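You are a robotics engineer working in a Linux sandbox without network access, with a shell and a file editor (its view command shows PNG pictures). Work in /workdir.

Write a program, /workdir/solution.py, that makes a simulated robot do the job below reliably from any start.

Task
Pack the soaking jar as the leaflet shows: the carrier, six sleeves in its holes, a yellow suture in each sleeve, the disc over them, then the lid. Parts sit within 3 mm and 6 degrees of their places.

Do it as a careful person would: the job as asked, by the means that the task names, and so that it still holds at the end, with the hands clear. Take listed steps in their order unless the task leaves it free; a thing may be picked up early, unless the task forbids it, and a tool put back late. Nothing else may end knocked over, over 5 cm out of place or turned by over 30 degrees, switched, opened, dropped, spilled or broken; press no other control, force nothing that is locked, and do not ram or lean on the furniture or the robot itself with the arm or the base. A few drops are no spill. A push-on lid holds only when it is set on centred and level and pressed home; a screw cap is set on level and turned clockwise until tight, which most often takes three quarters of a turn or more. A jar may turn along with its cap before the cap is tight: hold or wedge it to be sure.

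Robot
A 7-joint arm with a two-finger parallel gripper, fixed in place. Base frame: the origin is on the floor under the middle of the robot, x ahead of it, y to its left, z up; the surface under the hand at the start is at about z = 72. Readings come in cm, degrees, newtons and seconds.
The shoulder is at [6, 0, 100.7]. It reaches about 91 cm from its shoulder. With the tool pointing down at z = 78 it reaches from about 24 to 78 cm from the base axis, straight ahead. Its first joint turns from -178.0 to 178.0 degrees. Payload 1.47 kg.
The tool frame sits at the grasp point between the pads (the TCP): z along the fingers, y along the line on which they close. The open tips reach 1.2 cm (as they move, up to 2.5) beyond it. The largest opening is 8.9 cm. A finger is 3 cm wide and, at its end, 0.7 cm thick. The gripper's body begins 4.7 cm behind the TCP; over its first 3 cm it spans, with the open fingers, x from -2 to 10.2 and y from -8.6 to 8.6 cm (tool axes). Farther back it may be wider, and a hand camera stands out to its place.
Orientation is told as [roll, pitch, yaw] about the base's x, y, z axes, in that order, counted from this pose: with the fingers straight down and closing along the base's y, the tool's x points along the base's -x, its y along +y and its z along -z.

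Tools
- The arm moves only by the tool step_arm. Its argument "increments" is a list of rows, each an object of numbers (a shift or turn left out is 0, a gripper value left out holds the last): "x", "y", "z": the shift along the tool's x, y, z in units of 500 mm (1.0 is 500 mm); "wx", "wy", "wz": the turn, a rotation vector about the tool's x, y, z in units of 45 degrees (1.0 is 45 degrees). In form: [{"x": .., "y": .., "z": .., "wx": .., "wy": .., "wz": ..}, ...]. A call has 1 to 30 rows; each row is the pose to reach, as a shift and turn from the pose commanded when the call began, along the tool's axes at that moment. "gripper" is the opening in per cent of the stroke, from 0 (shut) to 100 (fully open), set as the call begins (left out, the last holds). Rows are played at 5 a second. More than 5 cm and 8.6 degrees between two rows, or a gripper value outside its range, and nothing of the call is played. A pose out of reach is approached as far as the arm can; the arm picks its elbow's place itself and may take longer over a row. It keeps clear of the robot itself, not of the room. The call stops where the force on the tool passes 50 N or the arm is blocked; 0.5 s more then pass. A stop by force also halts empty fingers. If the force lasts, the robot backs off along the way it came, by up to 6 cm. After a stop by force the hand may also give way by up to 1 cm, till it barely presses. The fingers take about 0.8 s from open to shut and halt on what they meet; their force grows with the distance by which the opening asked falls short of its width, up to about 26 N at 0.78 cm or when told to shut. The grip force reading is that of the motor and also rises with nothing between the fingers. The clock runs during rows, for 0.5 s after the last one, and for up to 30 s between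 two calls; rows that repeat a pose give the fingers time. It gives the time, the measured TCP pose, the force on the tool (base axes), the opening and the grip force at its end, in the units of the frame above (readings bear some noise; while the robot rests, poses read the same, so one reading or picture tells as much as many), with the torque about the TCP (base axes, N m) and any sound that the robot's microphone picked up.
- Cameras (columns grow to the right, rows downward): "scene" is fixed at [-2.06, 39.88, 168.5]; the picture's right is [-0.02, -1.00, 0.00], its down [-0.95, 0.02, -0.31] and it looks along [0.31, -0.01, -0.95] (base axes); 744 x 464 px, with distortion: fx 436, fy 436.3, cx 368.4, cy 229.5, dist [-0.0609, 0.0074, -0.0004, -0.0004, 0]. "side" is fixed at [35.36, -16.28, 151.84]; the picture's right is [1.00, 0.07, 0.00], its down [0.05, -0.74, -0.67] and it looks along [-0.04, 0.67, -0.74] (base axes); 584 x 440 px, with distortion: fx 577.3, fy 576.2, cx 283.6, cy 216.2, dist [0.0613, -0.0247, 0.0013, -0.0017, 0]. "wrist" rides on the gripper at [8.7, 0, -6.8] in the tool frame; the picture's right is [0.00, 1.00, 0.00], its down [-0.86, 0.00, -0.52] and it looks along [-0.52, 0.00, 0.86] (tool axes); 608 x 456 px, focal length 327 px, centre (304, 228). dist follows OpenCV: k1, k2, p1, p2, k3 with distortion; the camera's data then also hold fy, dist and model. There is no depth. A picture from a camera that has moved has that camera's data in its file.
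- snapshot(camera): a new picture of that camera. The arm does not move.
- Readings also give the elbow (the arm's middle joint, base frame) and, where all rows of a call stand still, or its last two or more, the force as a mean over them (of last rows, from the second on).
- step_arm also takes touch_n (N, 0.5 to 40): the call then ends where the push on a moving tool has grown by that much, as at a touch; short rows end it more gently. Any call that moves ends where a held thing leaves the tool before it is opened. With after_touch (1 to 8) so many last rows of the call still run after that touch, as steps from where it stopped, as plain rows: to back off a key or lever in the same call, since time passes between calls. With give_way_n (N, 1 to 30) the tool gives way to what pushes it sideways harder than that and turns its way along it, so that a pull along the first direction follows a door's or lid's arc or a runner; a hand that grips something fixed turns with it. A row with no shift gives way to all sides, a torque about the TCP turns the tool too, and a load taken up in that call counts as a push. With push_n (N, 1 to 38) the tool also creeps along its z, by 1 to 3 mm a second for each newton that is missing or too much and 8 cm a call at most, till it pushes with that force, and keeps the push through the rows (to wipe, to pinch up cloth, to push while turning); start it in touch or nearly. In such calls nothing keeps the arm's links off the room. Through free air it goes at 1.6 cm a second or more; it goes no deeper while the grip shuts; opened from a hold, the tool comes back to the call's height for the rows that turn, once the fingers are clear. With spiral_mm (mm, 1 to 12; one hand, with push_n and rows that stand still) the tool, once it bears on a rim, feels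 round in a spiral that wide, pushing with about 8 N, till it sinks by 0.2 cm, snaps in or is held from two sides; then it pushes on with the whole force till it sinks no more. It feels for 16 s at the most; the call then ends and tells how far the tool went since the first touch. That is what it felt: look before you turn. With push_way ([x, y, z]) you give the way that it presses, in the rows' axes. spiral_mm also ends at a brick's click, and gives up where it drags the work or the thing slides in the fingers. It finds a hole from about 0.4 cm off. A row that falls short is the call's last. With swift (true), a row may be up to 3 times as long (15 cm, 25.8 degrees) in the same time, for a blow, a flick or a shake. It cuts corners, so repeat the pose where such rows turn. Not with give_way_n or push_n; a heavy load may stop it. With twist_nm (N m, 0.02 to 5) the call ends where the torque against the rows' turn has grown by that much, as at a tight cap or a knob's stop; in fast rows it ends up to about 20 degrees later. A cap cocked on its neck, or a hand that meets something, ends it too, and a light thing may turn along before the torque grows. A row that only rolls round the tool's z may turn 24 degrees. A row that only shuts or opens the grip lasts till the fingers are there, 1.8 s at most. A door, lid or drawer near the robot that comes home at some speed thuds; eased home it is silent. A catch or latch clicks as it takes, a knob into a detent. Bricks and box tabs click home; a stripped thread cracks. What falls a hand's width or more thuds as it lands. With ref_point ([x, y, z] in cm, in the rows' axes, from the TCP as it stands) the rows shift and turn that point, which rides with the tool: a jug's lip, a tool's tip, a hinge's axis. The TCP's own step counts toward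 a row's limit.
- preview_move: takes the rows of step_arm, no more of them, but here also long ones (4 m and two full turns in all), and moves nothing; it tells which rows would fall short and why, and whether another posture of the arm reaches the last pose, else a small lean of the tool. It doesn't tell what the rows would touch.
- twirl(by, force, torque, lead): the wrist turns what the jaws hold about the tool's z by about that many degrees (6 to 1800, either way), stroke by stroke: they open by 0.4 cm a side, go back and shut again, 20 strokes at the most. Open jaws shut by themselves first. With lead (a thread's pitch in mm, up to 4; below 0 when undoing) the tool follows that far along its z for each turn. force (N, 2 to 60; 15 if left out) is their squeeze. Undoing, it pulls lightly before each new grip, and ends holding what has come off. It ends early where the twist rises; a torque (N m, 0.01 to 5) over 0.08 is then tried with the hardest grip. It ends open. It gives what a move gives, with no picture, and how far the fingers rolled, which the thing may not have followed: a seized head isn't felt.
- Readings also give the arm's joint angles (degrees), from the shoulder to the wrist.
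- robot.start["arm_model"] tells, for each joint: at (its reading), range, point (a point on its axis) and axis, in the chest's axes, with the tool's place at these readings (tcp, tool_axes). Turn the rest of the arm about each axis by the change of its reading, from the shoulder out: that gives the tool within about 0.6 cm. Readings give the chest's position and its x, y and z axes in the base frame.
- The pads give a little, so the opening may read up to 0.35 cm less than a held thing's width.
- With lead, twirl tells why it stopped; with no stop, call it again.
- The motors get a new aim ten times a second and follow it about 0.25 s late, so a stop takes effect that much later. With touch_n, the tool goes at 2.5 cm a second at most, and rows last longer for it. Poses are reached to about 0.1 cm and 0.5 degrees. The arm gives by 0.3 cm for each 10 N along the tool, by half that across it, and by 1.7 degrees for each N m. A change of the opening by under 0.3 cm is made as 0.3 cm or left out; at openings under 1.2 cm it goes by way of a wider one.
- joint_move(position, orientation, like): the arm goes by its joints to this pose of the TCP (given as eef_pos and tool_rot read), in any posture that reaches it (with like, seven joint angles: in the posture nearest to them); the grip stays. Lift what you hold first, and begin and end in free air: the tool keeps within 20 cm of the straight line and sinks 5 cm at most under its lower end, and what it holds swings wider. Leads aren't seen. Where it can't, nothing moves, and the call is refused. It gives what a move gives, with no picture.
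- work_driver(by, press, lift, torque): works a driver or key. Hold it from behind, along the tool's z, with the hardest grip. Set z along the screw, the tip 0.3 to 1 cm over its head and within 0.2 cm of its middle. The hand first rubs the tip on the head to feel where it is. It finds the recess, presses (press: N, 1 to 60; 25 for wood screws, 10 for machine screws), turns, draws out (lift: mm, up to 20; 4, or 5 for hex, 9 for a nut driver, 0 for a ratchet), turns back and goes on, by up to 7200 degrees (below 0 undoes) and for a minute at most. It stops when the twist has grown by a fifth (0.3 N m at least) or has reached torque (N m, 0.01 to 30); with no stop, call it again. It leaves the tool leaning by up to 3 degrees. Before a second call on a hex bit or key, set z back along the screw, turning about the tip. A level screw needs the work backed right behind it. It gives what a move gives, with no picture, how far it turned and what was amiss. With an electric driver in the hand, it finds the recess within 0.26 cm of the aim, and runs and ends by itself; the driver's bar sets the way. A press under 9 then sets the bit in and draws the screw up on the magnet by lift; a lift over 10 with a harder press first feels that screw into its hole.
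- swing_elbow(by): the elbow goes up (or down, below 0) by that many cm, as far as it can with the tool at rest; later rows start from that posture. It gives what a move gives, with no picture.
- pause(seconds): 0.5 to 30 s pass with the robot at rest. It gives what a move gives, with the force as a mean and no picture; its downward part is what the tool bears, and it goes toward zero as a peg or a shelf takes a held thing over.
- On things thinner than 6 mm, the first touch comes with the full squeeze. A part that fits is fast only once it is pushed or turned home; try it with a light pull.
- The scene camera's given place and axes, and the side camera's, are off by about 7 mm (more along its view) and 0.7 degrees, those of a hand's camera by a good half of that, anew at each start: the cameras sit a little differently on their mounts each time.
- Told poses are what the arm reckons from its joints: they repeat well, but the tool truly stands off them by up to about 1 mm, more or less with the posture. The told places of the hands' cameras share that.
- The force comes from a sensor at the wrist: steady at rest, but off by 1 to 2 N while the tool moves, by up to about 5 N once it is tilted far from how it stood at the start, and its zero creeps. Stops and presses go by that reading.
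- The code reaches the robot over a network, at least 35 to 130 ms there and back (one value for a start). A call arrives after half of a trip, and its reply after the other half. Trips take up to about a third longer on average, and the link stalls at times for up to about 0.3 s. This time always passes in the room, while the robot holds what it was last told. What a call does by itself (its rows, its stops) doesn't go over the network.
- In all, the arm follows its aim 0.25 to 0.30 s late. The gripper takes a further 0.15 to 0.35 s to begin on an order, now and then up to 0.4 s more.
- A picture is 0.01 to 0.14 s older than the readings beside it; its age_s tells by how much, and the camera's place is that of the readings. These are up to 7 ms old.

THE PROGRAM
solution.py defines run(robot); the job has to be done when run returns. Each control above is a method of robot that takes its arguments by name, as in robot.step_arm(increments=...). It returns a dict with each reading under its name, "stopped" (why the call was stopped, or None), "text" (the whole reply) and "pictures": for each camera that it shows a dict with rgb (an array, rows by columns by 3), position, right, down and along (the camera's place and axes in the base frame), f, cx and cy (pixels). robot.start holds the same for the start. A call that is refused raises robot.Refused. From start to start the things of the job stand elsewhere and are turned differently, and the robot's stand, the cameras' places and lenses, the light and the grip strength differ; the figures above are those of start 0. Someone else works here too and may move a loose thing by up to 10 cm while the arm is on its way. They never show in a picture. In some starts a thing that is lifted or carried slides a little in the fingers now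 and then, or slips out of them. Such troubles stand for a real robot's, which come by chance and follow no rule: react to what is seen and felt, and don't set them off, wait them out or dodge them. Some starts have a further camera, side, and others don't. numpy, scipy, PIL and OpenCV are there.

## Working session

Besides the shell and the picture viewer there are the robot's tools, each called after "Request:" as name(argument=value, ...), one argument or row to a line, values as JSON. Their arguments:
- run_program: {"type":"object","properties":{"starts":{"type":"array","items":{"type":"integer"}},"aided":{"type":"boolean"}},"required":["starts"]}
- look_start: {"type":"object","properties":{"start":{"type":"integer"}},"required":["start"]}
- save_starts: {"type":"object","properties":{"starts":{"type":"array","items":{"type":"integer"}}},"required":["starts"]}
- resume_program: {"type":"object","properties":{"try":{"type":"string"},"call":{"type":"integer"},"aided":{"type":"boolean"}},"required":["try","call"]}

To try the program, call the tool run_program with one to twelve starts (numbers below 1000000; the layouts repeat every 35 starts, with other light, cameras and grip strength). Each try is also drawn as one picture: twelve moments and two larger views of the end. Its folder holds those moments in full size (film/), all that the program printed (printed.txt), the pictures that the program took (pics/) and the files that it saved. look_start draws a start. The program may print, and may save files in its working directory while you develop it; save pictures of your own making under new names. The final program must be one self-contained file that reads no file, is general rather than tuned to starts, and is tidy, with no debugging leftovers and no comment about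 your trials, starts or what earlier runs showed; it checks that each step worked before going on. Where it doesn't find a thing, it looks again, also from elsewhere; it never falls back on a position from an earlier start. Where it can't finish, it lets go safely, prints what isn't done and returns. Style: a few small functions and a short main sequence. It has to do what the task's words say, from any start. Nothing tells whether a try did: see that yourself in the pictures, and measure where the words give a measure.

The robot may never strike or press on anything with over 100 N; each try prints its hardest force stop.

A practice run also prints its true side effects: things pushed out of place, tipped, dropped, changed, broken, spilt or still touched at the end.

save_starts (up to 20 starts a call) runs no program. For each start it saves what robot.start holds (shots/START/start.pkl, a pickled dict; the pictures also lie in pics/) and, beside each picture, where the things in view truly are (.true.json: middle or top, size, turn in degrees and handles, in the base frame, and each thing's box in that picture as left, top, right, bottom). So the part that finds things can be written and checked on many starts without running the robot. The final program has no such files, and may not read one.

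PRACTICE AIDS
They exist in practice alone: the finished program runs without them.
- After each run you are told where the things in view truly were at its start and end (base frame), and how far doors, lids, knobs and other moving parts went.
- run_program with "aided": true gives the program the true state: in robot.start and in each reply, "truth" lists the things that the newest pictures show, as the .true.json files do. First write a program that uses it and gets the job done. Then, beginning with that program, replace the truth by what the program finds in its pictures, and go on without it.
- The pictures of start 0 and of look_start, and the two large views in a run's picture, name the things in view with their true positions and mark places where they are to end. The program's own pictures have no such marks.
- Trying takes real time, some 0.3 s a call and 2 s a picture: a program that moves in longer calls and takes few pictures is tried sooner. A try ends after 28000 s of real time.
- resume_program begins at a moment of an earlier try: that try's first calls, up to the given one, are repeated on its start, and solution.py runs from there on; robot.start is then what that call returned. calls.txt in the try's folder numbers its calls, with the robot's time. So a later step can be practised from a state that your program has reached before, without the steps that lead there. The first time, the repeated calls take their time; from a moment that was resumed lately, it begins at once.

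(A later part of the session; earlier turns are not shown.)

```bash
cd /workdir && wc -l dev/core.py && sed -n 1,420p dev/core.py
```

```text
811 dev/core.py
"""Packs the soaking jar: carrier, six sleeves, six sutures, disc, lid.

Everything is found with the wrist camera, by matching the circular edges of the parts.
Lengths are in cm and angles in degrees. The place of a part is the middle of its foot.
The hand's attitude is a heading (where its camera side points) and a lean (toward that side).
"""
from collections import namedtuple
from contextlib import suppress
from copy import copy
from itertools import product

import cv2
import numpy as np
from scipy.optimize import least_squares, minimize
from scipy.spatial.transform import Rotation as Rot

TABLE = 72.0
UP = np.array([0, 0, 1.0])
SHOULDER = np.array([6, 0, 100.7])
REACH = 64.9                         # from shoulder to wrist
STROKE = 8.88
DOWN = np.diag([-1, 1, -1])          # the tool's axes where its angles read zero
PINCH = np.array([-1.1, 0, 2.45])    # tool frame: the corner of the pads that takes a part
CAMERA = np.array([8.7, 0, -6.8])    # tool frame

# A circular edge, or six of them on an orbit. Sign: +1 darker inside, -1 brighter inside, 0 either.
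Ring = namedtuple('Ring', 'radius height sign channel orbit phase', defaults=('grey', 0, 0))
# The rings that show a thing, the least clarity that counts as a match, and rings that may show as well.
Look = namedtuple('Look', 'rings least hints', defaults=((),))
Sighting = namedtuple('Sighting', 'clarity place yaw')
# far, near, held: its rings from afar, from straight above and in the hand; body: (radius, height) of
# its outline; grip, width: the height on it where it is taken, and its thickness there; and heights of
# its foot over the table: rest before packing, mouth where it enters its seat, free where it is let go;
# play: the step by which it feels for its seat.
Part = namedtuple('Part', 'name far near body rest held grip width mouth free play', defaults=(None,) * 6)

HOLES = Ring(0.38, 3.25, 1, orbit=2.9)
SLEEVE_FOOT = Ring(0.28, 0.1, -1)
SLEEVE_TOP = Ring(0.46, 5.8, -1), Ring(0.3, 5.8, 1)
SUTURE_RINGS = tuple(Ring(0.22, z, -1, 'yellow') for z in (4.2, 2.8, 5.6))
DISC_PLATE = Ring(3.8, 0.2, 0), Ring(0.19, 0.2, 0, orbit=3.1, phase=30), Ring(0.19, 0.2, 0, orbit=1.9)
RIM_LOOK = Look((Ring(5.28, 7.95, 0), Ring(5.0, 7.95, 0)), 0.3)
JAR_LOOK = Look((Ring(5.25, 0.05, 0), Ring(5.0, 0.6, 0)) + RIM_LOOK.rings, 0.35)
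CARRIER_LOOK = Look((Ring(4.67, 3.4, -1), HOLES), 0.45)
LOADED_LOOK = Look(CARRIER_LOOK.rings[:1], 0.5, (Ring(0.34, 11, 0), HOLES, Ring(0.3, 6.3, 1, orbit=2.9), Ring(0.46, 6.3, -1, orbit=2.9)))
DISC_LOOK = Look((Ring(0.42, 1.6, 1), Ring(1.08, 1.55, 0)) + DISC_PLATE, 0.4)
COVERED_LOOK = Look(DISC_PLATE, 0.35, (Ring(1.08, 1.55, 0), Ring(0.34, 3.6, 0)))
RACK_HOLE, RACK_HALF_WIDTH = Ring(0.38, 2.8, 1), 2.25
LID_LOOK = Look((Ring(1.21, 6.8, 1), Ring(5.5, 1.0, 0), Ring(4.6, 1.85, 0)), 0.55)
STEM = tuple((0.4, z) for z in np.arange(7, 11.1, 0.5))
WALL = (5.3, 3.4), (5.3, 5.4), (5.3, 7.4), (5.0, 7.4)

CARRIER = Part('carrier', CARRIER_LOOK, CARRIER_LOOK, ((4.7, 0), (4.7, 3.4)) + STEM, 0,
               Look(CARRIER_LOOK.rings, 0.2), grip=8.6, width=0.8, mouth=8, free=0.6, play=0.25)
SLEEVE = Part('sleeve', Look(SLEEVE_TOP + (Ring(0.42, 2.2, 1, 'blue'),), 0.35), Look(SLEEVE_TOP, 0.6),
              ((0.45, 4.2), (0.45, 5), (0.45, 5.8)), 0.6,
              grip=4.9, width=0.85, mouth=4, free=3.1, play=0.18)
SUTURE = Part('suture', Look(SUTURE_RINGS, 0.2), Look(SUTURE_RINGS, 0.6), ((0.4, 4.6), (0.4, 5.4), (0.4, 6.2)), 0.6,
              grip=4.9, width=0.45, mouth=6.9, free=3.1, play=0.28)
DISC = Part('disc', DISC_LOOK, DISC_LOOK, ((3.8, 0.2), (1.1, 1.6)), 0,
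            Look(DISC_PLATE[:2], 0.2), grip=0.7, width=2.2, mouth=11.6, free=8, play=0.18)
LID = Part('lid', LID_LOOK, LID_LOOK, ((5.5, 1), (4, 3.5), (1.2, 5.5), (1.2, 7)), 0,
           Look(LID_LOOK.rings[1:], 0.2), grip=5.6, width=2.4, mouth=8, free=7.2, play=0.18)
JAR = Part('jar', JAR_LOOK, JAR_LOOK, ((5.3, 4), (5.3, 6), (5.3, 8), (5.0, 8)), 0)
# The jar once a part is in it, known by that part's rings.
JAR_WITH = {CARRIER: Part('jar', LOADED_LOOK, LOADED_LOOK, WALL + STEM, CARRIER.free),
            DISC: Part('jar', COVERED_LOOK, COVERED_LOOK, ((5.3, 0), (0.4, 3.6)), DISC.free),
            LID: Part('jar', LID_LOOK, LID_LOOK, LID.body, LID.free)}
PARTS = CARRIER, LID, DISC, JAR, SLEEVE, SUTURE
PINS = SLEEVE, SUTURE
SWEEPS = ((-44, -22, 0, 22), 80), ((52, 30, 8, -14, -36), -80), ((-33, -11, 11, 33), 0)    # bearings, turn of the hand
NUDGES = [(0, 0)] + [(radius, angle) for radius in (1, 2) for angle in (0, 180, 60, 240, 120, 300)]


class Trouble(Exception):
    """A step cannot be done."""


class Slipped(Exception):
    """The held part has left the fingers."""


# ---------------------------------------------------------------- geometry

def unit(angle):
    angle = np.radians(angle)
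    return np.stack([np.cos(angle), np.sin(angle), 0 * angle], -1)


def apart(a, b):
    """Horizontal distance."""
    return np.linalg.norm((a - b)[..., :2], axis=-1)


def level(point, z):
    return np.array([point[0], point[1], z])


def bearing(point, origin=SHOULDER):
    return np.degrees(np.arctan2(point[1] - origin[1], point[0] - origin[0]))


def unwind(heading, point):
    """The same heading, within half a turn of the arm's direction at that point."""
    return bearing(point) + (heading - bearing(point) + 180) % 360 - 180


def attitude(heading, lean):
    """The tool's axes as columns."""
    cos, sin = np.cos(np.radians(lean)), np.sin(np.radians(lean))
    x, z = cos * unit(heading) + sin * UP, sin * unit(heading) - cos * UP
    return np.c_[x, np.cross(z, x), z]


def outline(part, place):
    return np.vstack([place + height * UP + radius * unit(np.arange(0, 360, 45 if radius < 1 else 6))
                      for radius, height in part.body])


def posture(pinch, axes):
    """The arm's spare reach, and its ease: it steers badly with a straight wrist or an upright upper arm."""
    x, y, z = (pinch - SHOULDER) @ axes - PINCH
    inward = 1 - 7.6 / np.hypot(x, y)
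    wrist = axes @ [x * inward, y * inward, z - 24.7]
    reach = np.linalg.norm(wrist)
    spread, rise = np.degrees(np.arcsin([min(1, reach / REACH), wrist[2] / reach]))
    forearm = attitude(bearing(SHOULDER + wrist), spread + rise - 4)[:, 2]
    bend = np.degrees(np.arccos(np.clip(forearm @ axes[:, 2], -1, 1)))
    return REACH - reach, np.clip(min(bend, 2 * (spread - rise - 7)) / 25, 0, 1)


def clearance(pinch, axes, opening, obstacles):
    """The least distance from the fingers, palm, camera and wrist to the obstacle points."""
    x, y, z = ((obstacles - pinch) @ axes + PINCH).T
    thickness = 0.7 + 0.45 * np.clip(2.5 - z, 0, 9)
    boxes = np.array([[abs(x) - 1.5, (abs(y) - opening / 2 - thickness) * 0.9, z - 2.5],
                      [abs(x) - 2.7, abs(y) - 6, z + 4.7],
                      [abs(x - 6) - 4.5, abs(y) - 1.7, z + 4.7],
                      [abs(x) - 6, abs(y) - 5, z + 7.5]])
    return (np.linalg.norm(np.maximum(boxes, 0), axis=1) + np.minimum(boxes.max(1), 0)).min()


def viewpoint(target, axes, height, angle):
    """Where the pinch goes, at that height, to see the target at that angle from the tool's z."""
    ray = axes @ [-np.sin(np.radians(angle)), 0, np.cos(np.radians(angle))]
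    point = target - axes @ (CAMERA - PINCH)
    return point + ray * (height - point[2]) / ray[2]


# ---------------------------------------------------------------- vision

class View:
    """A picture of the wrist camera in which rings can be matched."""

    def __init__(self, picture, mount):
        self.told = np.array(picture['position']), np.c_[picture['right'], picture['down'], picture['along']]
        self.focal, self.middle = picture['f'], np.array([picture['cx'], picture['cy']])
        self.remount(mount)
        rgb = cv2.GaussianBlur(picture['rgb'].astype(np.float32), (0, 0), 0.7)
        red, green, blue = cv2.split(rgb * np.float32(110 / np.median(rgb[:len(rgb) // 2], axis=(0, 1))))
        self.channels = dict(grey=(red + green + blue) / 3, blue=np.maximum(blue - (red + green) / 2 - 15, 0),
                             yellow=np.maximum(np.minimum(red, green) - 1.25 * blue - 3, 0))

    def remount(self, mount):
        """Corrects the camera's told pose by a shift and a turn along its own axes."""
        origin, axes = self.told
        self.origin = origin + axes @ mount[:3]
        self.axes = axes @ Rot.from_rotvec(mount[3:], degrees=True).as_matrix()

    def turned(self, turn, pivot):
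        """The same picture, had the camera and all it shows been turned about the pivot."""
        view = copy(self)
        view.origin, view.axes = pivot + turn @ (self.origin - pivot), turn @ self.axes
        return view

    def project(self, points):
        local = (points - self.origin) @ self.axes
        return local[..., :2] / local[..., 2:] * self.focal + self.middle

    def hide(self, points):
        """Leaves out of all matches what lies behind these points' hull."""
        for channel in self.channels.values():
            cv2.fillConvexPoly(channel, cv2.convexHull(self.project(points).astype(np.int32)), np.nan)

    def sample(self, channel, places, offsets):
        """The picture's value at each place plus each offset."""
        a = np.float32((places - self.origin) @ self.axes).T[:, :, None]
        b = np.float32(offsets @ self.axes).T[:, None]
        scale = np.float32(self.focal) / (a[2] + b[2])
        u, v = ((a[i] + b[i]) * scale + np.float32(self.middle[i]) for i in (0, 1))
        return cv2.remap(self.channels[channel], u, v, cv2.INTER_LINEAR, borderValue=np.nan)

    def steps(self, ring, places, yaw, gap, count, skew=0):
        """Brightness steps across a ring (along it, with a skew of 90), in twelve arcs of count probes."""
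        turn = (np.arange(12 * count) + 0.5) * 30 / count
        angle = turn * 6 if ring.orbit else turn
        edge = ring.orbit * unit(yaw + ring.phase + turn // 60 * 60) + ring.radius * unit(angle) + ring.height * UP
        outer, inner = (self.sample(ring.channel, places, edge + side * unit(angle + skew)) for side in (gap, -gap))
        return (outer - inner).reshape(-1, 12, count)

    def strength(self, ring, *probes):
        """Peaks sharply where the ring lies on an edge."""
        arcs = self.steps(ring, *probes).mean(2)
        return np.nan_to_num(np.arcsinh((arcs * ring.sign if ring.sign else abs(arcs)) / 2)).mean(1)

    def clarity(self, ring, *probes):
        """Near 1 where the whole ring shows, however faintly; near 0 on anything else."""
        across, along = self.steps(ring, *probes), self.steps(ring, *probes, 90)
        energy = (across ** 2 + along ** 2).mean(2) + 2
        across, along = across.mean(2), along.mean(2)
        return np.nan_to_num((across * (abs(across) * ring.sign if ring.sign else across) - along ** 2) / energy).mean(1)

    def shows(self, ring, place, yaw=0):
        """The clarity of one ring at one place."""
        return self.clarity(ring, place[None], yaw, 0.8 * self.pixel(place), 8)[0]

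    def patch(self, channel, point, *radii):
        """The picture's values on circles round a point."""
        return self.sample(channel, point[None], np.vstack([radius * unit(np.arange(0, 360, 30)) for radius in radii]))[0]

    def pixel(self, place):
        """The width of a pixel at a place."""
        return np.linalg.norm(place - self.origin) / self.focal

    def refine(self, look, place, blur=0.15, free_height=False):
        """The best match near a place."""
        rings, ray = look.rings + look.hints, (place - self.origin) / (place - self.origin)[2]
        shifted = lambda pose: place + [pose[0], pose[1], 0] + (3 * pose[3] * ray if free_height else 0)
        cost = lambda pose, gap: -sum(self.strength(ring, shifted(pose)[None], 20 * pose[2], gap, 8)[0] for ring in rings)
        pose = min((np.array([0, 0, yaw / 20, 0]) for yaw in range(0, 60, 3)), key=lambda pose: cost(pose, 0.15))
        for gap in (blur, 0.8 * self.pixel(place)):
            simplex = pose + gap * np.eye(5, 4, -1)
            pose = minimize(cost, pose, gap, 'Nelder-Mead', options=dict(initial_simplex=simplex, xatol=0.005, fatol=0.01)).x
        shown = [self.shows(ring, shifted(pose), 20 * pose[2]) for ring in look.rings]
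        return Sighting((np.mean(shown) + min(shown)) / 2, shifted(pose), 20 * pose[2])

    def search(self, look, near, span, most=1, free_height=False):
        """The best matches within span of a place and at its height, the clearest first."""
        pitch = min(0.2, span / 10)
        steps, blur = np.arange(-span, span + 0.01, pitch), 0.8 * max(pitch, self.pixel(near))
        places = near + np.stack(np.broadcast_arrays(steps[:, None], steps, 0), -1).reshape(-1, 3)
        rough = np.zeros(len(places))
        for ring in (ring for ring in look.rings + look.hints if not ring.orbit):
            batches = np.array_split(places, 1 + len(places) // 1000)
            rough += np.concatenate([self.clarity(ring, batch, 0, blur, 3) for batch in batches])
            best = np.argsort(-rough)[:max(1000, len(places) // 8)]
            places, rough = places[best], rough[best]
        found = []
        while len(places) and len(found) < most:
            found.append(self.refine(look, places[0], blur, free_height))
            places = places[apart(places, places[0]) > min(1.5, span / 3)]
        return sorted(found, key=lambda sighting: -sighting.clarity)


def foot_offset(view, foot, heading):
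    """How far ahead of its supposed place the foot of a held sleeve shows; 0 if it does not show."""
    ahead = np.arange(-1.4, 1.4, 0.03)
    places = foot + ahead[:, None] * unit(heading)
    match = np.max([view.clarity(SLEEVE_FOOT, places + aside * unit(heading + 90), 0, 0.05, 4) for aside in (-0.1, 0, 0.1)], 0)
    return ahead[match.argmax()] if match.max() > 0.55 else 0


def lying_sutures(view, near, span):
    """Yellow rods on the table within span of a place: the middle of each, and the heading to its thin foot."""
    steps, rods = np.arange(-span, span, 0.06), []
    yellow = view.sample('yellow', level(near, TABLE + 0.2) + np.outer(steps, unit(0)), np.outer(steps, unit(90)))
    _, labels, stats, _ = cv2.connectedComponentsWithStats(np.uint8(yellow > 10))
    for label in np.flatnonzero((stats[:, 4] > 400) & (stats[:, 4] < 1500)):
        points = near[:2] + steps[np.argwhere(labels == label)]
        axes = np.linalg.svd(points - points.mean(0), full_matrices=False)[2]
        along, across = axes @ points.T
        middle = (along.min() + along.max()) / 2
        if 5.3 < np.ptp(along) < 7 and np.ptp(across) < 0.8:
            x, y = axes[0] * np.sign(middle - along.mean())
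            rods.append((level([middle, across.mean()] @ axes, TABLE), np.degrees(np.arctan2(y, x))))
            trace('rod', rods[-1], np.ptp(along), np.ptp(across), middle - along.mean())
    return rods


def hole_place(carrier, angle):
    """The carrier's hole that lies nearest to that direction from its middle."""
    return carrier.place + HOLES.orbit * unit(carrier.yaw + 60 * round((angle - carrier.yaw) / 60))


def fit_mount(mount, shots):
    """The camera's error on its mount, from (view, sighting) pairs of the carrier at rest."""
    last = shots[-1][1]
    marks = []
    for view, seen in shots:
        for hole in last.yaw + np.arange(0, 360, 60):
            found = view.refine(Look((HOLES._replace(orbit=0),), 0), hole_place(seen, hole))
            if found.clarity > 0.7:
                marks.append((view, hole, view.project(found.place + HOLES.height * UP)))

    def misses(guess):
        for view, _ in shots:
            view.remount(guess[:6])
        carrier = Sighting(1, level(guess[6:], TABLE + HOLES.height), guess[8])
        return np.r_[np.ravel([view.project(hole_place(carrier, hole)) - pixel for view, hole, pixel in marks]), guess[:6] / 2]

    fit = least_squares(misses, np.r_[mount, last.place[:2], last.yaw], loss='soft_l1', f_scale=0.5)
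    return fit.x[:6], np.median(abs(fit.fun)) if len(marks) > 20 else np.inf


# ---------------------------------------------------------------- the arm

class Hand:
    """Moves the tip: the pinch, or the foot of the part that is held."""

    def __init__(self, robot):
        self.robot, self.mount = robot, np.zeros(6)
        self.held, self.tip = None, PINCH
        self.upright = 0    # the lean at which the held part stands upright
        self.read(robot.start)

    def read(self, reply):
        self.tcp, self.opening = np.array(reply['eef_pos'], float), reply['grip_width']
        self.axes = Rot.from_euler('xyz', reply['tool_rot'], degrees=True).as_matrix() @ DOWN
        self.heading = unwind(np.degrees(np.arctan2(self.axes[1, 0], self.axes[0, 0])), self.tcp)
        self.lean = np.degrees(np.arcsin(self.axes[2, 0]))
        self.twist, stopped = reply['joint angles'][2], reply.get('stopped')
        if self.held and (self.opening < 0.2 or 'left the tool' in (stopped or '')):
            trace('EVENT slip', self.held.name, self.at)
            self.held, self.tip = None, PINCH
            raise Slipped
        return stopped

    @property
    def at(self):
        return self.tcp + self.axes @ self.tip

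    def row(self, point, heading, lean):
        axes = attitude(heading, lean)
        shift = (point - axes @ self.tip - self.tcp) @ self.axes / 50
        turn = Rot.from_matrix(self.axes.T @ axes).as_rotvec(degrees=True) / 45
        return dict(zip(('x', 'y', 'z', 'wx', 'wy', 'wz'), map(float, np.r_[shift, turn])))

    def move(self, point, heading, lean, step=3.5, **options):
        """Goes there in a straight line; returns why it was stopped, if it was."""
        for _ in range(3):
            start, end = np.r_[self.at, self.heading, self.lean], np.r_[point, unwind(heading, point), lean]
            count = 1 + int(max(np.linalg.norm(point - self.at) / step, np.linalg.norm((end - start)[3:]) / 7))
            rows = [self.row(pose[:3], *pose[3:]) for pose in np.linspace(start, end, count + 1)[1:29]]
            stopped = self.read(self.robot.step_arm(increments=rows + rows[-1:] * 2, **options))
            if stopped or len(rows) == count:
                return stopped

    def travel(self, point, heading, lean):
        """Goes to a pose through free air, and sees to it that the arm is not twisted there."""
        for attempt in range(3):
            if attempt or abs(self.twist) > 45:
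                self.straighten(unwind(heading, point) - bearing(point))
            self.move(point, heading, lean)
            arrived = np.linalg.norm(self.at - point) < 1 and self.axes[:, 2] @ attitude(heading, lean)[:, 2] > 0.998
            if arrived and (attempt or abs(self.twist) < 70):
                return
            trace('EVENT travel', arrived, self.twist, self.at - point)
        raise Trouble('the arm cannot reach far enough')

    def settle(self, point, heading, lean, **options):
        """Like move, but corrects what is left."""
        for _ in range(3):
            stopped = self.move(point, heading, lean, **options)
            if stopped or apart(self.at, point) < 0.05:
                return stopped

    def rise(self, height):
        if height > self.at[2] + 0.3:
            self.move(level(self.at, height), self.heading, self.lean, step=2)

    def straighten(self, side):
        """Brings the elbow back over the line from shoulder to hand, from which it drifts."""
        self.rise(TABLE + 20)
        toward, turn = bearing(self.at), np.copysign(70, side)
        axes = attitude(toward + turn, self.lean)
        position = level(SHOULDER + 56 * unit(toward), TABLE + 21) - axes @ self.tip
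        angles = Rot.from_matrix(axes @ DOWN).as_euler('xyz', degrees=True)
        was = self.twist
        with suppress(self.robot.Refused):
            self.read(self.robot.joint_move(position=position.tolist(), orientation=angles.tolist(),
                                            like=[toward, 20, 0, 100, 0, 60, -turn]))
        trace('EVENT straighten' if abs(self.twist) > 25 else 'straighten', was, self.twist)

    def open(self, opening):
        self.held, self.tip = None, PINCH
        self.read(self.robot.step_arm(increments=[dict(x=0.0)], gripper=100 * opening / STROKE))

    def grasp(self, part, foot):
        """Shuts the fingers; tells whether the part is between them."""
        self.open(0)
        trace('gripped', part.name, self.opening)
        if abs(self.opening - part.width) > 0.35:
            self.open(part.width + 1.2)
            return False
        self.held, self.tip = part, (foot - self.tcp) @ self.axes * [1, 0, 1]
        self.upright = self.lean
        return True

    def touch_down(self, spot):
        """Comes down at a spot until it touches the table or something low."""
        if not self.settle(level(spot, TABLE + 3.5), self.heading, self.lean, touch_n=6):
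            self.move(level(spot, TABLE - 1), self.heading, self.lean, step=0.2, touch_n=2.5)
        trace('touch', self.at - level(spot, TABLE), _ST['rep']['ft_force'], self.heading - bearing(self.at), self.lean)

    def look(self):
        view = View(self.robot.snapshot(camera='wrist')['pictures']['wrist'], self.mount)
        end = 2.6 - 1.3 * (self.opening / STROKE) ** 2
        for side in (1, -1):
            finger = np.array([[x, side * (self.opening / 2 + y), z] for x in (-1.6, 1.6)
                               for y, z in ((0, end), (0.9, end), (0, -3), (2.5, -3))])
            view.hide(self.tcp + finger @ self.axes.T)
        if self.held:
            self.measure_held(view)
        return view

    def measure_held(self, view):
        """Finds the foot of the held part, as it may have slid in the fingers, and hides the part in the view."""
        part, axes = self.held, attitude(self.heading, self.upright)
        view = view.turned(axes @ self.axes.T, self.at)
        if part in PINS:
```

```bash
cd /workdir && sed -n 420,900p dev/core.py
```

```text
        if part in PINS:
            ahead = foot_offset(view, self.at, self.heading) if part is SLEEVE and self.upright < 32 else 0
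            shift = ahead * unit(self.heading)
            trace('held', part.name, ahead, self.opening)
        else:
            seen = view.search(part.held, self.at, 0.7, free_height=True)[0]
            shift = (seen.place - self.at) * (seen.clarity > part.held.least)
            trace('held', part.name, seen, (seen.place - self.at) @ attitude(self.heading, 0), self.opening)
        view.hide(np.vstack([outline(part, self.at), self.at]))
        size = np.linalg.norm(shift[:2])
        trust = size ** 2 / (size ** 2 + 0.15 ** 2) if size < 1.2 else 0
        if size > 0.35: trace('EVENT slid', part.name, shift @ attitude(self.heading, 0))
        self.tip = self.tip + trust * shift @ axes
        if part in PINS:
            self.upright -= np.degrees(trust * ahead / part.grip)


# ---------------------------------------------------------------- the job

class Bench:
    """What is known of the things on the table, and the steps of the job."""

    def __init__(self, robot):
        self.hand = Hand(robot)
        scene = robot.start['pictures']['scene']
        origin, along = np.array(scene['position']), np.array(scene['along'])
        self.middle = bearing(origin + along * (TABLE - origin[2]) / along[2])
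        self.known = {part: [] for part in PARTS}    # sightings of what stands on the table
        self.vessel, self.jar = JAR, None            # how the jar looks now, and where it was last seen
        self.vacant = {}                             # the holes that still lack a sleeve, a suture
        self.homes = {part: [] for part in PARTS}    # where parts were taken from

    def obstacles(self, but):
        """Points on all things, but the one at that place."""
        return np.vstack([outline(part, seen.place) for part, sightings in self.known.items()
                          for seen in sightings if apart(seen.place, but) > 1.5] + [level(SHOULDER, TABLE)])

    def safe_height(self):
        return TABLE + (9.5 if self.hand.held is CARRIER else 12.8)

    # ------------------------------------------------------------ looking

    def sweep(self, bearings, turn):
        """Pictures of the table from high up."""
        self.hand.rise(TABLE + 20)
        for toward in self.middle + np.array(bearings):
            self.hand.travel(level(SHOULDER + 57 * unit(toward), TABLE + 26), toward + turn, 31)
            yield self.hand.look()

    def note(self, part, sightings):
        """Keeps those sightings that are clear and do not lie inside another thing."""
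        for seen in sorted(sightings, key=lambda seen: -seen.clarity):
            room = lambda other: part.body[0][0] + other.body[0][0] + (1.2 if other is part else -0.5)
            free = all(apart(seen.place, known.place) > room(other) for other in self.known for known in self.known[other])
            if seen.clarity > part.far.least and free and len(self.known[part]) < (8 if part in PINS else 1):
                self.known[part].append(seen)

    def survey(self, parts, sweep):
        """Notes where these parts seem to stand."""
        views = list(self.sweep(*sweep))
        for part in parts:
            self.known[part] = []
            self.note(part, [seen for view in views
                             for seen in view.search(part.far, level(view.origin, TABLE + part.rest), 32, 9 if part in PINS else 3)])
            trace('survey', part.name, np.array([seen.clarity for seen in self.known[part]]))

    def locate(self, parts):
        """Surveys the table, further round while a part is missing."""
        for sweep in SWEEPS:
            self.survey(parts, sweep)
            parts = [part for part in parts if not self.known[part]]
            if not parts:
                return
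        raise Trouble('cannot find the ' + parts[0].name)

    def candidates(self, part):
        """Places where such a part may stand: those known, then those of new surveys. One passed over is forgotten."""
        for sweep in (None,) + SWEEPS:
            if sweep:
                self.survey([part], sweep)
            while self.known[part]:
                yield self.known[part][0].place
                del self.known[part][0]

    def view(self, target, heading, lean=20, angle=20):
        """A close picture of a place, from just above all that stands on the table."""
        hand, top = self.hand, self.safe_height()
        hand.rise(top)
        for turn in np.linspace(unwind(heading, target) - bearing(target), 0, 15):
            axes = attitude(bearing(target) + turn, lean)
            hang = axes @ (hand.tip - PINCH)
            pinch = viewpoint(target, axes, top - hang[2], angle)
            if posture(pinch, axes)[0] > 3:
                break
        hand.travel(pinch + hang, bearing(target) + turn, lean)
        return hand.look()

    def calibrate(self):
        """Measures how the camera sits on the hand, from pictures of the carrier from all sides."""
        for _ in range(3):
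            self.locate([CARRIER])
            seen, shots = self.known[CARRIER][0], []
            for turn, lean, angle in ((135, 6, 36), (90, 36, 36), (50, 10, 12), (-50, 10, 36), (-90, 25, 12), (-135, 6, 25)):
                view = self.view(seen.place + 3 * UP, bearing(seen.place) + turn, lean, angle)
                seen = max((view.search(CARRIER.near, level(seen.place, TABLE + height), 12, 2, free_height=True)[0]
                            for height in (0, -1.2, 1.2)), key=lambda seen: seen.clarity)
                trace('calibrate', seen)
                if seen.clarity < CARRIER.near.least:
                    break
                shots.append((view, seen))
            else:
                mount, miss = fit_mount(self.hand.mount, shots)
                trace('mount', mount, miss)
                if miss < 0.6:
                    self.hand.mount = mount
                    return
        raise Trouble('cannot calibrate the camera')

    def find_jar(self, *pose):
        """Looks at the jar from close by, searching for it if it has been moved."""
        for place in self.candidates(self.vessel):
            view = self.view(level(place, TABLE + 4), *pose)
            seen = view.search(self.vessel.near, place, 1.5, 3)[0]
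            trace('jar', seen, seen.place - place, np.array([view.shows(r, seen.place, seen.yaw) for r in self.vessel.near.rings + self.vessel.near.hints]))
            if seen.clarity > self.vessel.near.least:
                self.known[self.vessel], self.jar = [seen], level(seen.place, TABLE)
                return view
            trace('EVENT jar gone')
        raise Trouble('cannot find the jar')

    def see_holes(self, view):
        """Notes which holes are dark, so lack a sleeve, and which show no yellow."""
        carrier, self.vacant = self.known[self.vessel][0], {SLEEVE: [], SUTURE: []}
        for angle in carrier.yaw + np.arange(0, 360, 60):
            hole = hole_place(carrier, angle)
            if view.patch('grey', hole + 3.1 * UP, 0.08, 0.16, 0.22).mean() < 0.42 * np.median(view.patch('grey', hole + 3.4 * UP, 0.9)):
                self.vacant[SLEEVE].append(angle)
            if np.percentile(view.patch('yellow', hole + 6.3 * UP, 0.08, 0.16, 0.22), 75) < 6:
                self.vacant[SUTURE].append(angle)

    # ------------------------------------------------------------ handling

    def aim(self, pinch, lean, opening, obstacles, top, turns=range(-140, 141, 5)):
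        """The heading with most room to work at a place, and a mark for it."""
        obstacles = np.vstack([obstacles[apart(obstacles, pinch) < 16 + abs(lean) / 8], level(pinch, 0)])

        def mark(turn):
            axes = attitude(bearing(pinch) + turn, lean)
            reach, ease = np.min([posture(pose, axes) for pose in (pinch, level(pinch, top))], 0)
            room = clearance(pinch, axes, opening, obstacles)
            return min(0.5, room, reach - 0.5, 0.2 + reach / 10, 0.25 + ease / 4) - abs(turn) / 1500

        best, turn = max((mark(turn), turn) for turn in turns)
        return best, bearing(pinch) + turn

    def aim_put(self, part, goal, lean):
        return self.aim(goal + part.grip * UP, lean, part.width + 0.6, self.obstacles(goal), self.safe_height() + part.grip)

    def plan(self, part, place):
        """The heading to take a part with, and the lean for its whole carry."""
        plans, obstacles, goal = [], self.obstacles(place), self.goal(part)
        for lean in range(15, 43, 3):
            mark, heading = self.aim(place + part.grip * UP, lean, part.width + 1.2, obstacles, self.safe_height() + part.grip)
            plans.append((min(mark, self.aim_put(part, goal, lean)[0]) - abs(lean - 21) / 120, heading, lean))
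        trace('plan', np.array(max(plans)))
        return max(plans)[1:]

    def goal(self, part):
        """Where the foot of the next such part is to be let go."""
        if part not in PINS:
            return level(self.jar, TABLE + part.free)
        if not self.vacant[part]:
            raise Trouble('no hole seems free for the ' + part.name)
        farthest = max(self.vacant[part], key=lambda angle: unit(angle) @ unit(self.middle))
        return level(hole_place(self.known[self.vessel][0], farthest), TABLE + part.free)

    def grip(self, part, place):
        """Grips the part that stands at a place; tells whether it has it."""
        hand, pinch, (heading, lean) = self.hand, place + part.grip * UP, self.plan(part, place)
        hand.open(part.width + 1.2)
        hand.travel(level(pinch, hand.at[2]), heading, lean)
        stopped = hand.move(pinch + 2 * UP, heading, lean, touch_n=6) or hand.settle(pinch, heading, lean, touch_n=6)
        trace('EVENT missed' if stopped else 'at', part.name, stopped, hand.at - pinch)
        self.homes.setdefault(part, []).append(place)
        return not stopped and hand.grasp(part, place)

    def take(self, part):
        """Finds a part, looks at it closely and grips it; tells whether it has one."""
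        for place in self.candidates(part):
            view = self.view(place + part.grip * UP / 2, self.plan(part, place)[0])
            seen = view.search(part.near, place, 1.2, 2)[0]
            trace('take', part.name, seen, seen.place - place)
            if seen.clarity > part.near.least:
                if part in PINS:
                    self.note(part, view.search(part.far, place, 4, 3))
                if self.grip(part, seen.place):
                    del self.known[part][0]
                    return True
            trace('EVENT not there', part.name, seen)
        return False

    def lower(self, goal, mouth, heading, overshoot):
        """Lowers the held part's foot to the goal, feeling round if it meets an edge. Tells whether it got there."""
        hand, lean = self.hand, self.hand.upright
        hand.travel(level(goal, hand.at[2]), heading, lean)
        for radius, angle in NUDGES:
            spot = goal + radius * hand.held.play * unit(heading + angle)
            stopped = hand.settle(level(spot, mouth + 0.9), heading, lean, touch_n=4)
            trace('above', hand.held.name, stopped, hand.at - goal, goal)
            if not stopped:
                stopped = hand.move(spot - overshoot * UP, heading, lean, step=0.3, touch_n=3)
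            trace('down', hand.held.name, bool(stopped), hand.at - goal, hand.opening)
            if hand.at[2] < goal[2] - 0.45:
                break
            if hand.at[2] < goal[2] + 0.45 or hand.held is SUTURE and goal[2] + 1.4 < hand.at[2] < mouth - 1:
                return True
            trace('EVENT blocked', hand.held.name, hand.at - goal)
            hand.rise(max(hand.at[2] + 0.5, mouth + 0.9))
        return False

    def put(self, part):
        """Brings the held part to its seat and lets go."""
        hand, lean = self.hand, self.hand.upright
        for _ in range(3):
            heading = self.aim_put(part, self.goal(part), lean)[1]
            view = self.find_jar(heading, *((20, 20) if part in PINS else (lean, 11)))
            goal = self.goal(part)
            if part is LID:
                rim = view.search(RIM_LOOK, self.jar, 0.4)[0]
                trace('rim', rim, rim.place - self.jar)
                goal = level(rim.place, goal[2]) if rim.clarity > RIM_LOOK.least else goal
            heading = self.aim_put(part, goal, lean)[1]
            if self.lower(goal, TABLE + part.mouth, heading, 0 if part in PINS else 1):
                if part is LID:
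                    hand.move(goal - UP, heading, lean, step=0.3, touch_n=8)
                hand.open(max(1.25, part.width + 0.6))
                return
        raise Trouble('the %s does not go in' % part.name)

    # ------------------------------------------------------------ a suture that has fallen on the table

    def fallen(self):
        """Close sightings of lying sutures, up to three of each: its middle and the heading to its foot."""
        for view in (view for sweep in SWEEPS for view in self.sweep(*sweep)):
            for place, _ in lying_sutures(view, view.origin, 32):
                for _ in range(3 * (apart(place, self.jar) > 7)):
                    rods = lying_sutures(self.view(place, bearing(place) + 60), place, 8)
                    if not rods:
                        break
                    yield min(rods, key=lambda rod: apart(rod[0], place))

    def roll_away(self, point, row):
        """Rolls what lies at a point away from the rack, under the shut fingertips."""
        hand, hole = self.hand, row[apart(row, point).argmin()]
        away = bearing(point, hole)
        spot = hole + (RACK_HALF_WIDTH + 0.6) * unit(away)
        hand.rise(self.safe_height())
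        hand.open(0)
        hand.travel(level(spot, hand.at[2]), away, 0)
        hand.touch_down(spot)
        hand.move(hand.at + 3 * unit(away) - 0.1 * UP, away, 0, step=1, touch_n=10)
        trace('raked', hand.at - spot, _ST['rep']['ft_force'])

    def take_fallen(self):
        """Grips a lying suture from above, where there is room and if possible by its thick part."""
        hand, top = self.hand, self.safe_height()
        homes = np.array([level(home, TABLE + RACK_HOLE.height) for home in self.homes[SUTURE]])
        row = np.vstack(np.linspace(homes[0], homes, 30))
        rack = np.vstack([row + RACK_HALF_WIDTH * unit(angle) for angle in range(0, 360, 20)])
        flaws = {-2: 0, -3.8: 0.15, -0.5: 0.15, 0.6: 0.3}
        for middle, heading in self.fallen():
            gap = apart(row, middle).min() - RACK_HALF_WIDTH
            obstacles = np.vstack([self.obstacles(middle)] + [rack] * int(gap > 0))
            turn = np.clip(unwind(heading, middle) - bearing(middle), -168, 168)
            pinch = lambda along, aside: middle + attitude(heading, 0) @ [along, aside, 0]
            mark = lambda along, aside, lean: self.aim(pinch(along, aside), lean, 1.5, obstacles, top, [turn])[0] - lean / 40 - flaws[along]
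            along, aside, lean = max(product(flaws, (0, 0.35, -0.35), (0, 8)), key=lambda plan: mark(*plan))
            trace('lying', middle, turn, along, aside, lean, mark(along, aside, lean), gap)
            hand.open(1.5)
            hand.travel(level(pinch(along, aside), top), bearing(middle) + turn, lean)
            hand.touch_down(pinch(along, aside))
            if hand.grasp(SUTURE, level(middle, hand.at[2])):
                return True
            if 0 < gap < 2:
                self.roll_away(middle, row)
            else:
                flaws[along] += 0.4
        return False

    def stand_up(self):
        """Stands a fallen suture in its rack: lays it on top, grips it anew from aslant, and tilts the hand over."""
        hand, home, slant = self.hand, level(self.homes[SUTURE][-1], TABLE), 47
        hole = self.view(home + RACK_HOLE.height * UP, bearing(home) + 60).search(Look((RACK_HOLE,), 0), home, 4, 3)[0]
        trace('hole', hole)
        if hole.clarity < 0.6 or not self.take_fallen():
            raise Trouble('cannot find or grip the suture')
        top, seat, obstacles = hole.place + RACK_HOLE.height * UP, hole.place + UP, self.obstacles(home)
        heading = self.aim(top, slant, 1.6, obstacles, self.safe_height())[1]
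        hand.rise(self.safe_height())
        hand.travel(level(top, hand.at[2]), heading, hand.lean)
        hand.touch_down(top)
        hand.open(1.3)
        hand.move(top - 2.2 * unit(heading) + 0.7 * UP, heading, slant, touch_n=6)
        hand.touch_down(hand.at)
        if hand.grasp(SUTURE, top + 3.1 * unit(heading) + 0.2 * UP):
            hand.upright = slant - 90
            hand.rise(self.safe_height())
            self.lower(seat, top[2], self.aim(seat + 5.3 * UP, hand.upright, 1.6, obstacles, self.safe_height() + 5.3)[1], 0)
            hand.open(1.6)
            self.note(SUTURE, [hole._replace(place=hole.place + SUTURE.rest * UP)])
        hand.rise(TABLE + 20)

    # ------------------------------------------------------------ the steps

    def is_packed(self, part):
        """Looks whether the part is in its seat; for sleeves and sutures, whether all six are."""
        if part in PINS:
            self.see_holes(self.find_jar(self.hand.heading))
            trace('done', part.name, len(self.vacant[part]))
            return not self.vacant[part]
        view, vessel = self.view(self.jar + 4 * UP, self.hand.heading), JAR_WITH[part]
        seen = view.search(vessel.near, self.goal(part), 1.5, 3)[0]
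        rim = view.search(RIM_LOOK, self.jar, 0.4)[0]
        trace('done', part.name, seen, seen.place - self.goal(part), np.array([view.shows(r, seen.place, seen.yaw) for r in vessel.near.rings + vessel.near.hints]), rim)
        if seen.clarity < vessel.near.least or apart(seen.place, self.jar) > 0.7:
            return False
        del self.known[self.vessel]
        self.vessel, self.known[vessel] = vessel, [seen]
        if part is CARRIER:
            self.see_holes(view)
        return True

    def centre_carrier(self):
        """The carrier has some play in the jar: shifts it to the middle."""
        hand = self.hand
        for _ in range(3):
            rim = self.find_jar(hand.heading).search(RIM_LOOK, self.jar, 0.4)[0]
            place = level(self.jar, TABLE + CARRIER.free)
            trace('centre', rim, place - rim.place)
            if apart(rim.place, place) < 0.15 or rim.clarity < RIM_LOOK.least:
                return
            trace('EVENT centre', place - rim.place)
            if self.grip(CARRIER._replace(grip=10.1), place):
                hand.settle(level(rim.place, place[2] + 0.3), hand.heading, hand.lean, touch_n=6)
                hand.move(level(rim.place, place[2] - 0.1), hand.heading, hand.lean, step=0.2, touch_n=3)
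                hand.open(CARRIER.width + 1.2)

    def pack(self, part):
        for _ in range(14 if part in PINS else 5):
            try:
                if part is LID:
                    self.centre_carrier()
                if self.take(part):
                    self.put(part)
                elif part is SUTURE and self.homes[part]:
                    self.stand_up()
                else:
                    raise Trouble('cannot find or grip the ' + part.name)
            except Slipped:
                print('The %s slipped out of the fingers.' % part.name)
            if self.is_packed(part):
                return
        raise Trouble('the %s will not stay in its place' % part.name)

    def stand_clear(self):
        """Sets down what is still held where it was taken from, and lifts the hand."""
        hand = self.hand
        try:
            if hand.held:
                home = self.homes[hand.held][-1]
                hand.rise(self.safe_height())
                self.lower(home + 0.3 * UP, home[2] + 2.2, hand.heading, 0.3)
                hand.open(hand.held.width + 1.2)
        except Slipped:
            pass
        hand.rise(TABLE + 22)


def run(robot):
    bench = Bench(robot)
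    steps = [CARRIER, SLEEVE, SUTURE, DISC, LID]
    try:
        bench.hand.straighten(1)
        bench.calibrate()
        bench.locate(PARTS)
        bench.jar = bench.known[JAR][0].place
        while steps:
            bench.pack(steps[0])
            steps.pop(0)
    except (Trouble, robot.Refused) as trouble:
        print('Stopped: %s. Not done: %s.' % (trouble, ', '.join(part.name for part in steps)))
    bench.stand_clear()
```

```bash
cd /workdir && cat dev/harness.py dev/build.sh dev/ev.py; ls dev runs | head -150
```

```text
# ---- DEV HARNESS (logs only)
import pickle as _pk, sys as _sys, time as _time, traceback as _tb
np.set_printoptions(precision=2, suppress=True, linewidth=200)
_LOG, _ST = [], {}
_N = dict(carrier='suture carrier', jar='glass soaking jar', disc='hold-down disc', lid='domed lid', sleeve='needle sleeve', suture='suture hank')
def _f(a):
    if isinstance(a, Sighting): return '<%.2f %s %.1f>' % (a.clarity, a.place, a.yaw)
    if isinstance(a, (float, np.floating)): return '%.2f' % a
    return str(a)[:150]
def trace(*a):
    line = '%6.1f #%d c%d ' % (_ST.get('t', 0), len(_LOG) - 1, _ST.get('n', 0)) + ' '.join(map(_f, a))
    if _LOG: _LOG[-1]['notes'].append(a); _LOG[-1]['tag'] += ' ' + ' '.join(x for x in a[:2] if isinstance(x, str))
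    _ST['out'].write(line + '\n')
    if str(a[0]).startswith('EVENT'): print(line)
class _Robot:
    def __init__(s, r): s.r = r; s.start = r.start; s.Refused = r.Refused
    def __getattr__(s, n):
        def call(**k):
            rep = getattr(s.r, n)(**k); _ST['n'] = _ST.get('n', 0) + 1; _ST['t'] = rep.get('time', _ST.get('t', 0)); _ST['rep'] = rep
            if 'joint angles' in rep: _ST['j'].write('c%d %s %s %s %s %s\n' % (_ST['n'], n, rep['joint angles'], rep['elbow'], rep['eef_pos'], rep['ft_force']))
            if n == 'snapshot':
                h = _ST['hand']
                _LOG.append(dict(tag='', notes=[], pic=dict(rep['pictures'][k['camera']]), truth=rep.get('truth'), p=h.tcp, R=h.axes, w=h.opening, h=h.heading, t=h.lean, tip=h.tip, mount=h.mount, time=_ST['t']))
            elif rep.get('stopped') and 'as much as was asked' not in rep['stopped']: trace('EVENT stop', rep['stopped'][:70], rep['eef_pos'], rep['ft_force'])
            if n != 'snapshot' and 'sound' in rep['text']: trace('EVENT', [l for l in rep['text'].split('\n') if 'sound' in l])
            return rep
        return call
_init, _run = Hand.__init__, run
def _hi(s, r): _ST['hand'] = s; _init(s, r)
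Hand.__init__ = _hi
def run(robot):
    _LOG.clear(); _ST.clear(); _ST['out'] = open('out.txt', 'w', buffering=1); _ST['j'] = open('joints.txt', 'w', buffering=1); t0 = _time.time()
    try: _run(_Robot(robot))
    except Exception: print(_tb.format_exc()[-900:])
    finally:
        for l in _LOG: l['notes'] = [tuple(tuple(x) if isinstance(x, tuple) else x for x in a) for a in l['notes']]
        _pk.dump(_LOG, open('log.pkl', 'wb')); print('real %.0f s, %d pictures' % (_time.time() - t0, len(_LOG)))
cd /workdir && cat dev/core.py dev/harness.py $1 > solution.py && python3 -c "import solution"
import sys,pickle,glob,re; sys.path.insert(0,'dev')
from core import *
np.set_printoptions(precision=2,suppress=True,linewidth=200)
N=dict(carrier='suture carrier',jar='glass soaking jar',disc='hold-down disc',lid='domed lid',sleeve='needle sleeve',suture='suture hank')
HALF=dict(carrier=5.5,jar=4,disc=.8,lid=3.5,sleeve=2.9,suture=3.1)
M=pickle.load(open('dev/mounts.pkl','rb'))
class FakeRobot:
    def __init__(s,l): s.l=l
    def snapshot(s,camera): return dict(pictures=dict(wrist=s.l['pic']))
def view(l):
    h=Hand.__new__(Hand); h.robot=FakeRobot(l); h.mount=l['mount']; h.opening=l['w']; h.tcp=l['p']; h.axes=l['R']; h.tip=PINCH; h.held=None; return h.look()
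def logs(pat,tag=''):
    for d in sorted(glob.glob('runs/'+pat)):
        if d=='runs/008_start15' or not glob.glob(d+'/log.pkl'): continue
        L=pickle.load(open(d+'/log.pkl','rb'))
        for i,l in enumerate(L):
            l['id']='%s#%d'%(d[5:].replace('start',''),i); l['all']=L; l['i']=i
            if d in M: l['mount']=M[d]
            if re.search(tag,l['tag']): yield l
def tr(l,n): return [t for t in l['truth'] or [] if t['name']==N[n]]
def foot(t,n): return np.array(t['centre'])-HALF[n]*UP
dev:
aided.py
aided2.py
base0.py
build.sh
cal0.py
cal1.py
core.py
core_v1.py
core_v2.py
core_v3.py
core_v4.py
ev.py
harness.py
m.png
m2.png
meas.py
meas2.py
mont.py
mounts.pkl
obs.pkl
plan0.py
scene_a.png
seelog.py
sheet.py
side_a.png
summ.py
t1.py
t10.py
t2.py
t20.py
t21.py
t22.py
t23.py
t24.py
t25.py
t26.py
t27.py
t3.py
t4.py
t5.py
t6.py
t7.py
t8.py
t9.py
tomo.py
tops.py
vis0.py
vis1.py
wrist_a.png
x0.npy
x2.npy
x_drop.py
x_elbow.py
x_lying.py
x_rake.py
yaw.pkl

runs:
003_start0
004_start0
005_start0
006_start0
007_start0
008_start15
008_start17
008_start20
008_start3
008_start8
008_start9
009_start0
010_start1
010_start2
010_start4
010_start5
011_start5
012_start5
013_start10
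013_start2
013_start4
013_start5
013_start6
013_start7
014_start4
015_start11
015_start12
015_start13
015_start14
015_start16
015_start18
015_start19
015_start21
015_start22
015_start23
015_start24
015_start25
016_start23
017_start26
017_start27
017_start28
017_start29
017_start30
017_start31
018_start26
018_start28
019_start26
019_start28
020_start14
020_start26
020_start3
020_start9
021_start26
021_start9
022_start12
022_start14
022_start18
022_start22
022_start23
022_start26
022_start27
022_start28
022_start29
022_start32
022_start33
022_start34
```

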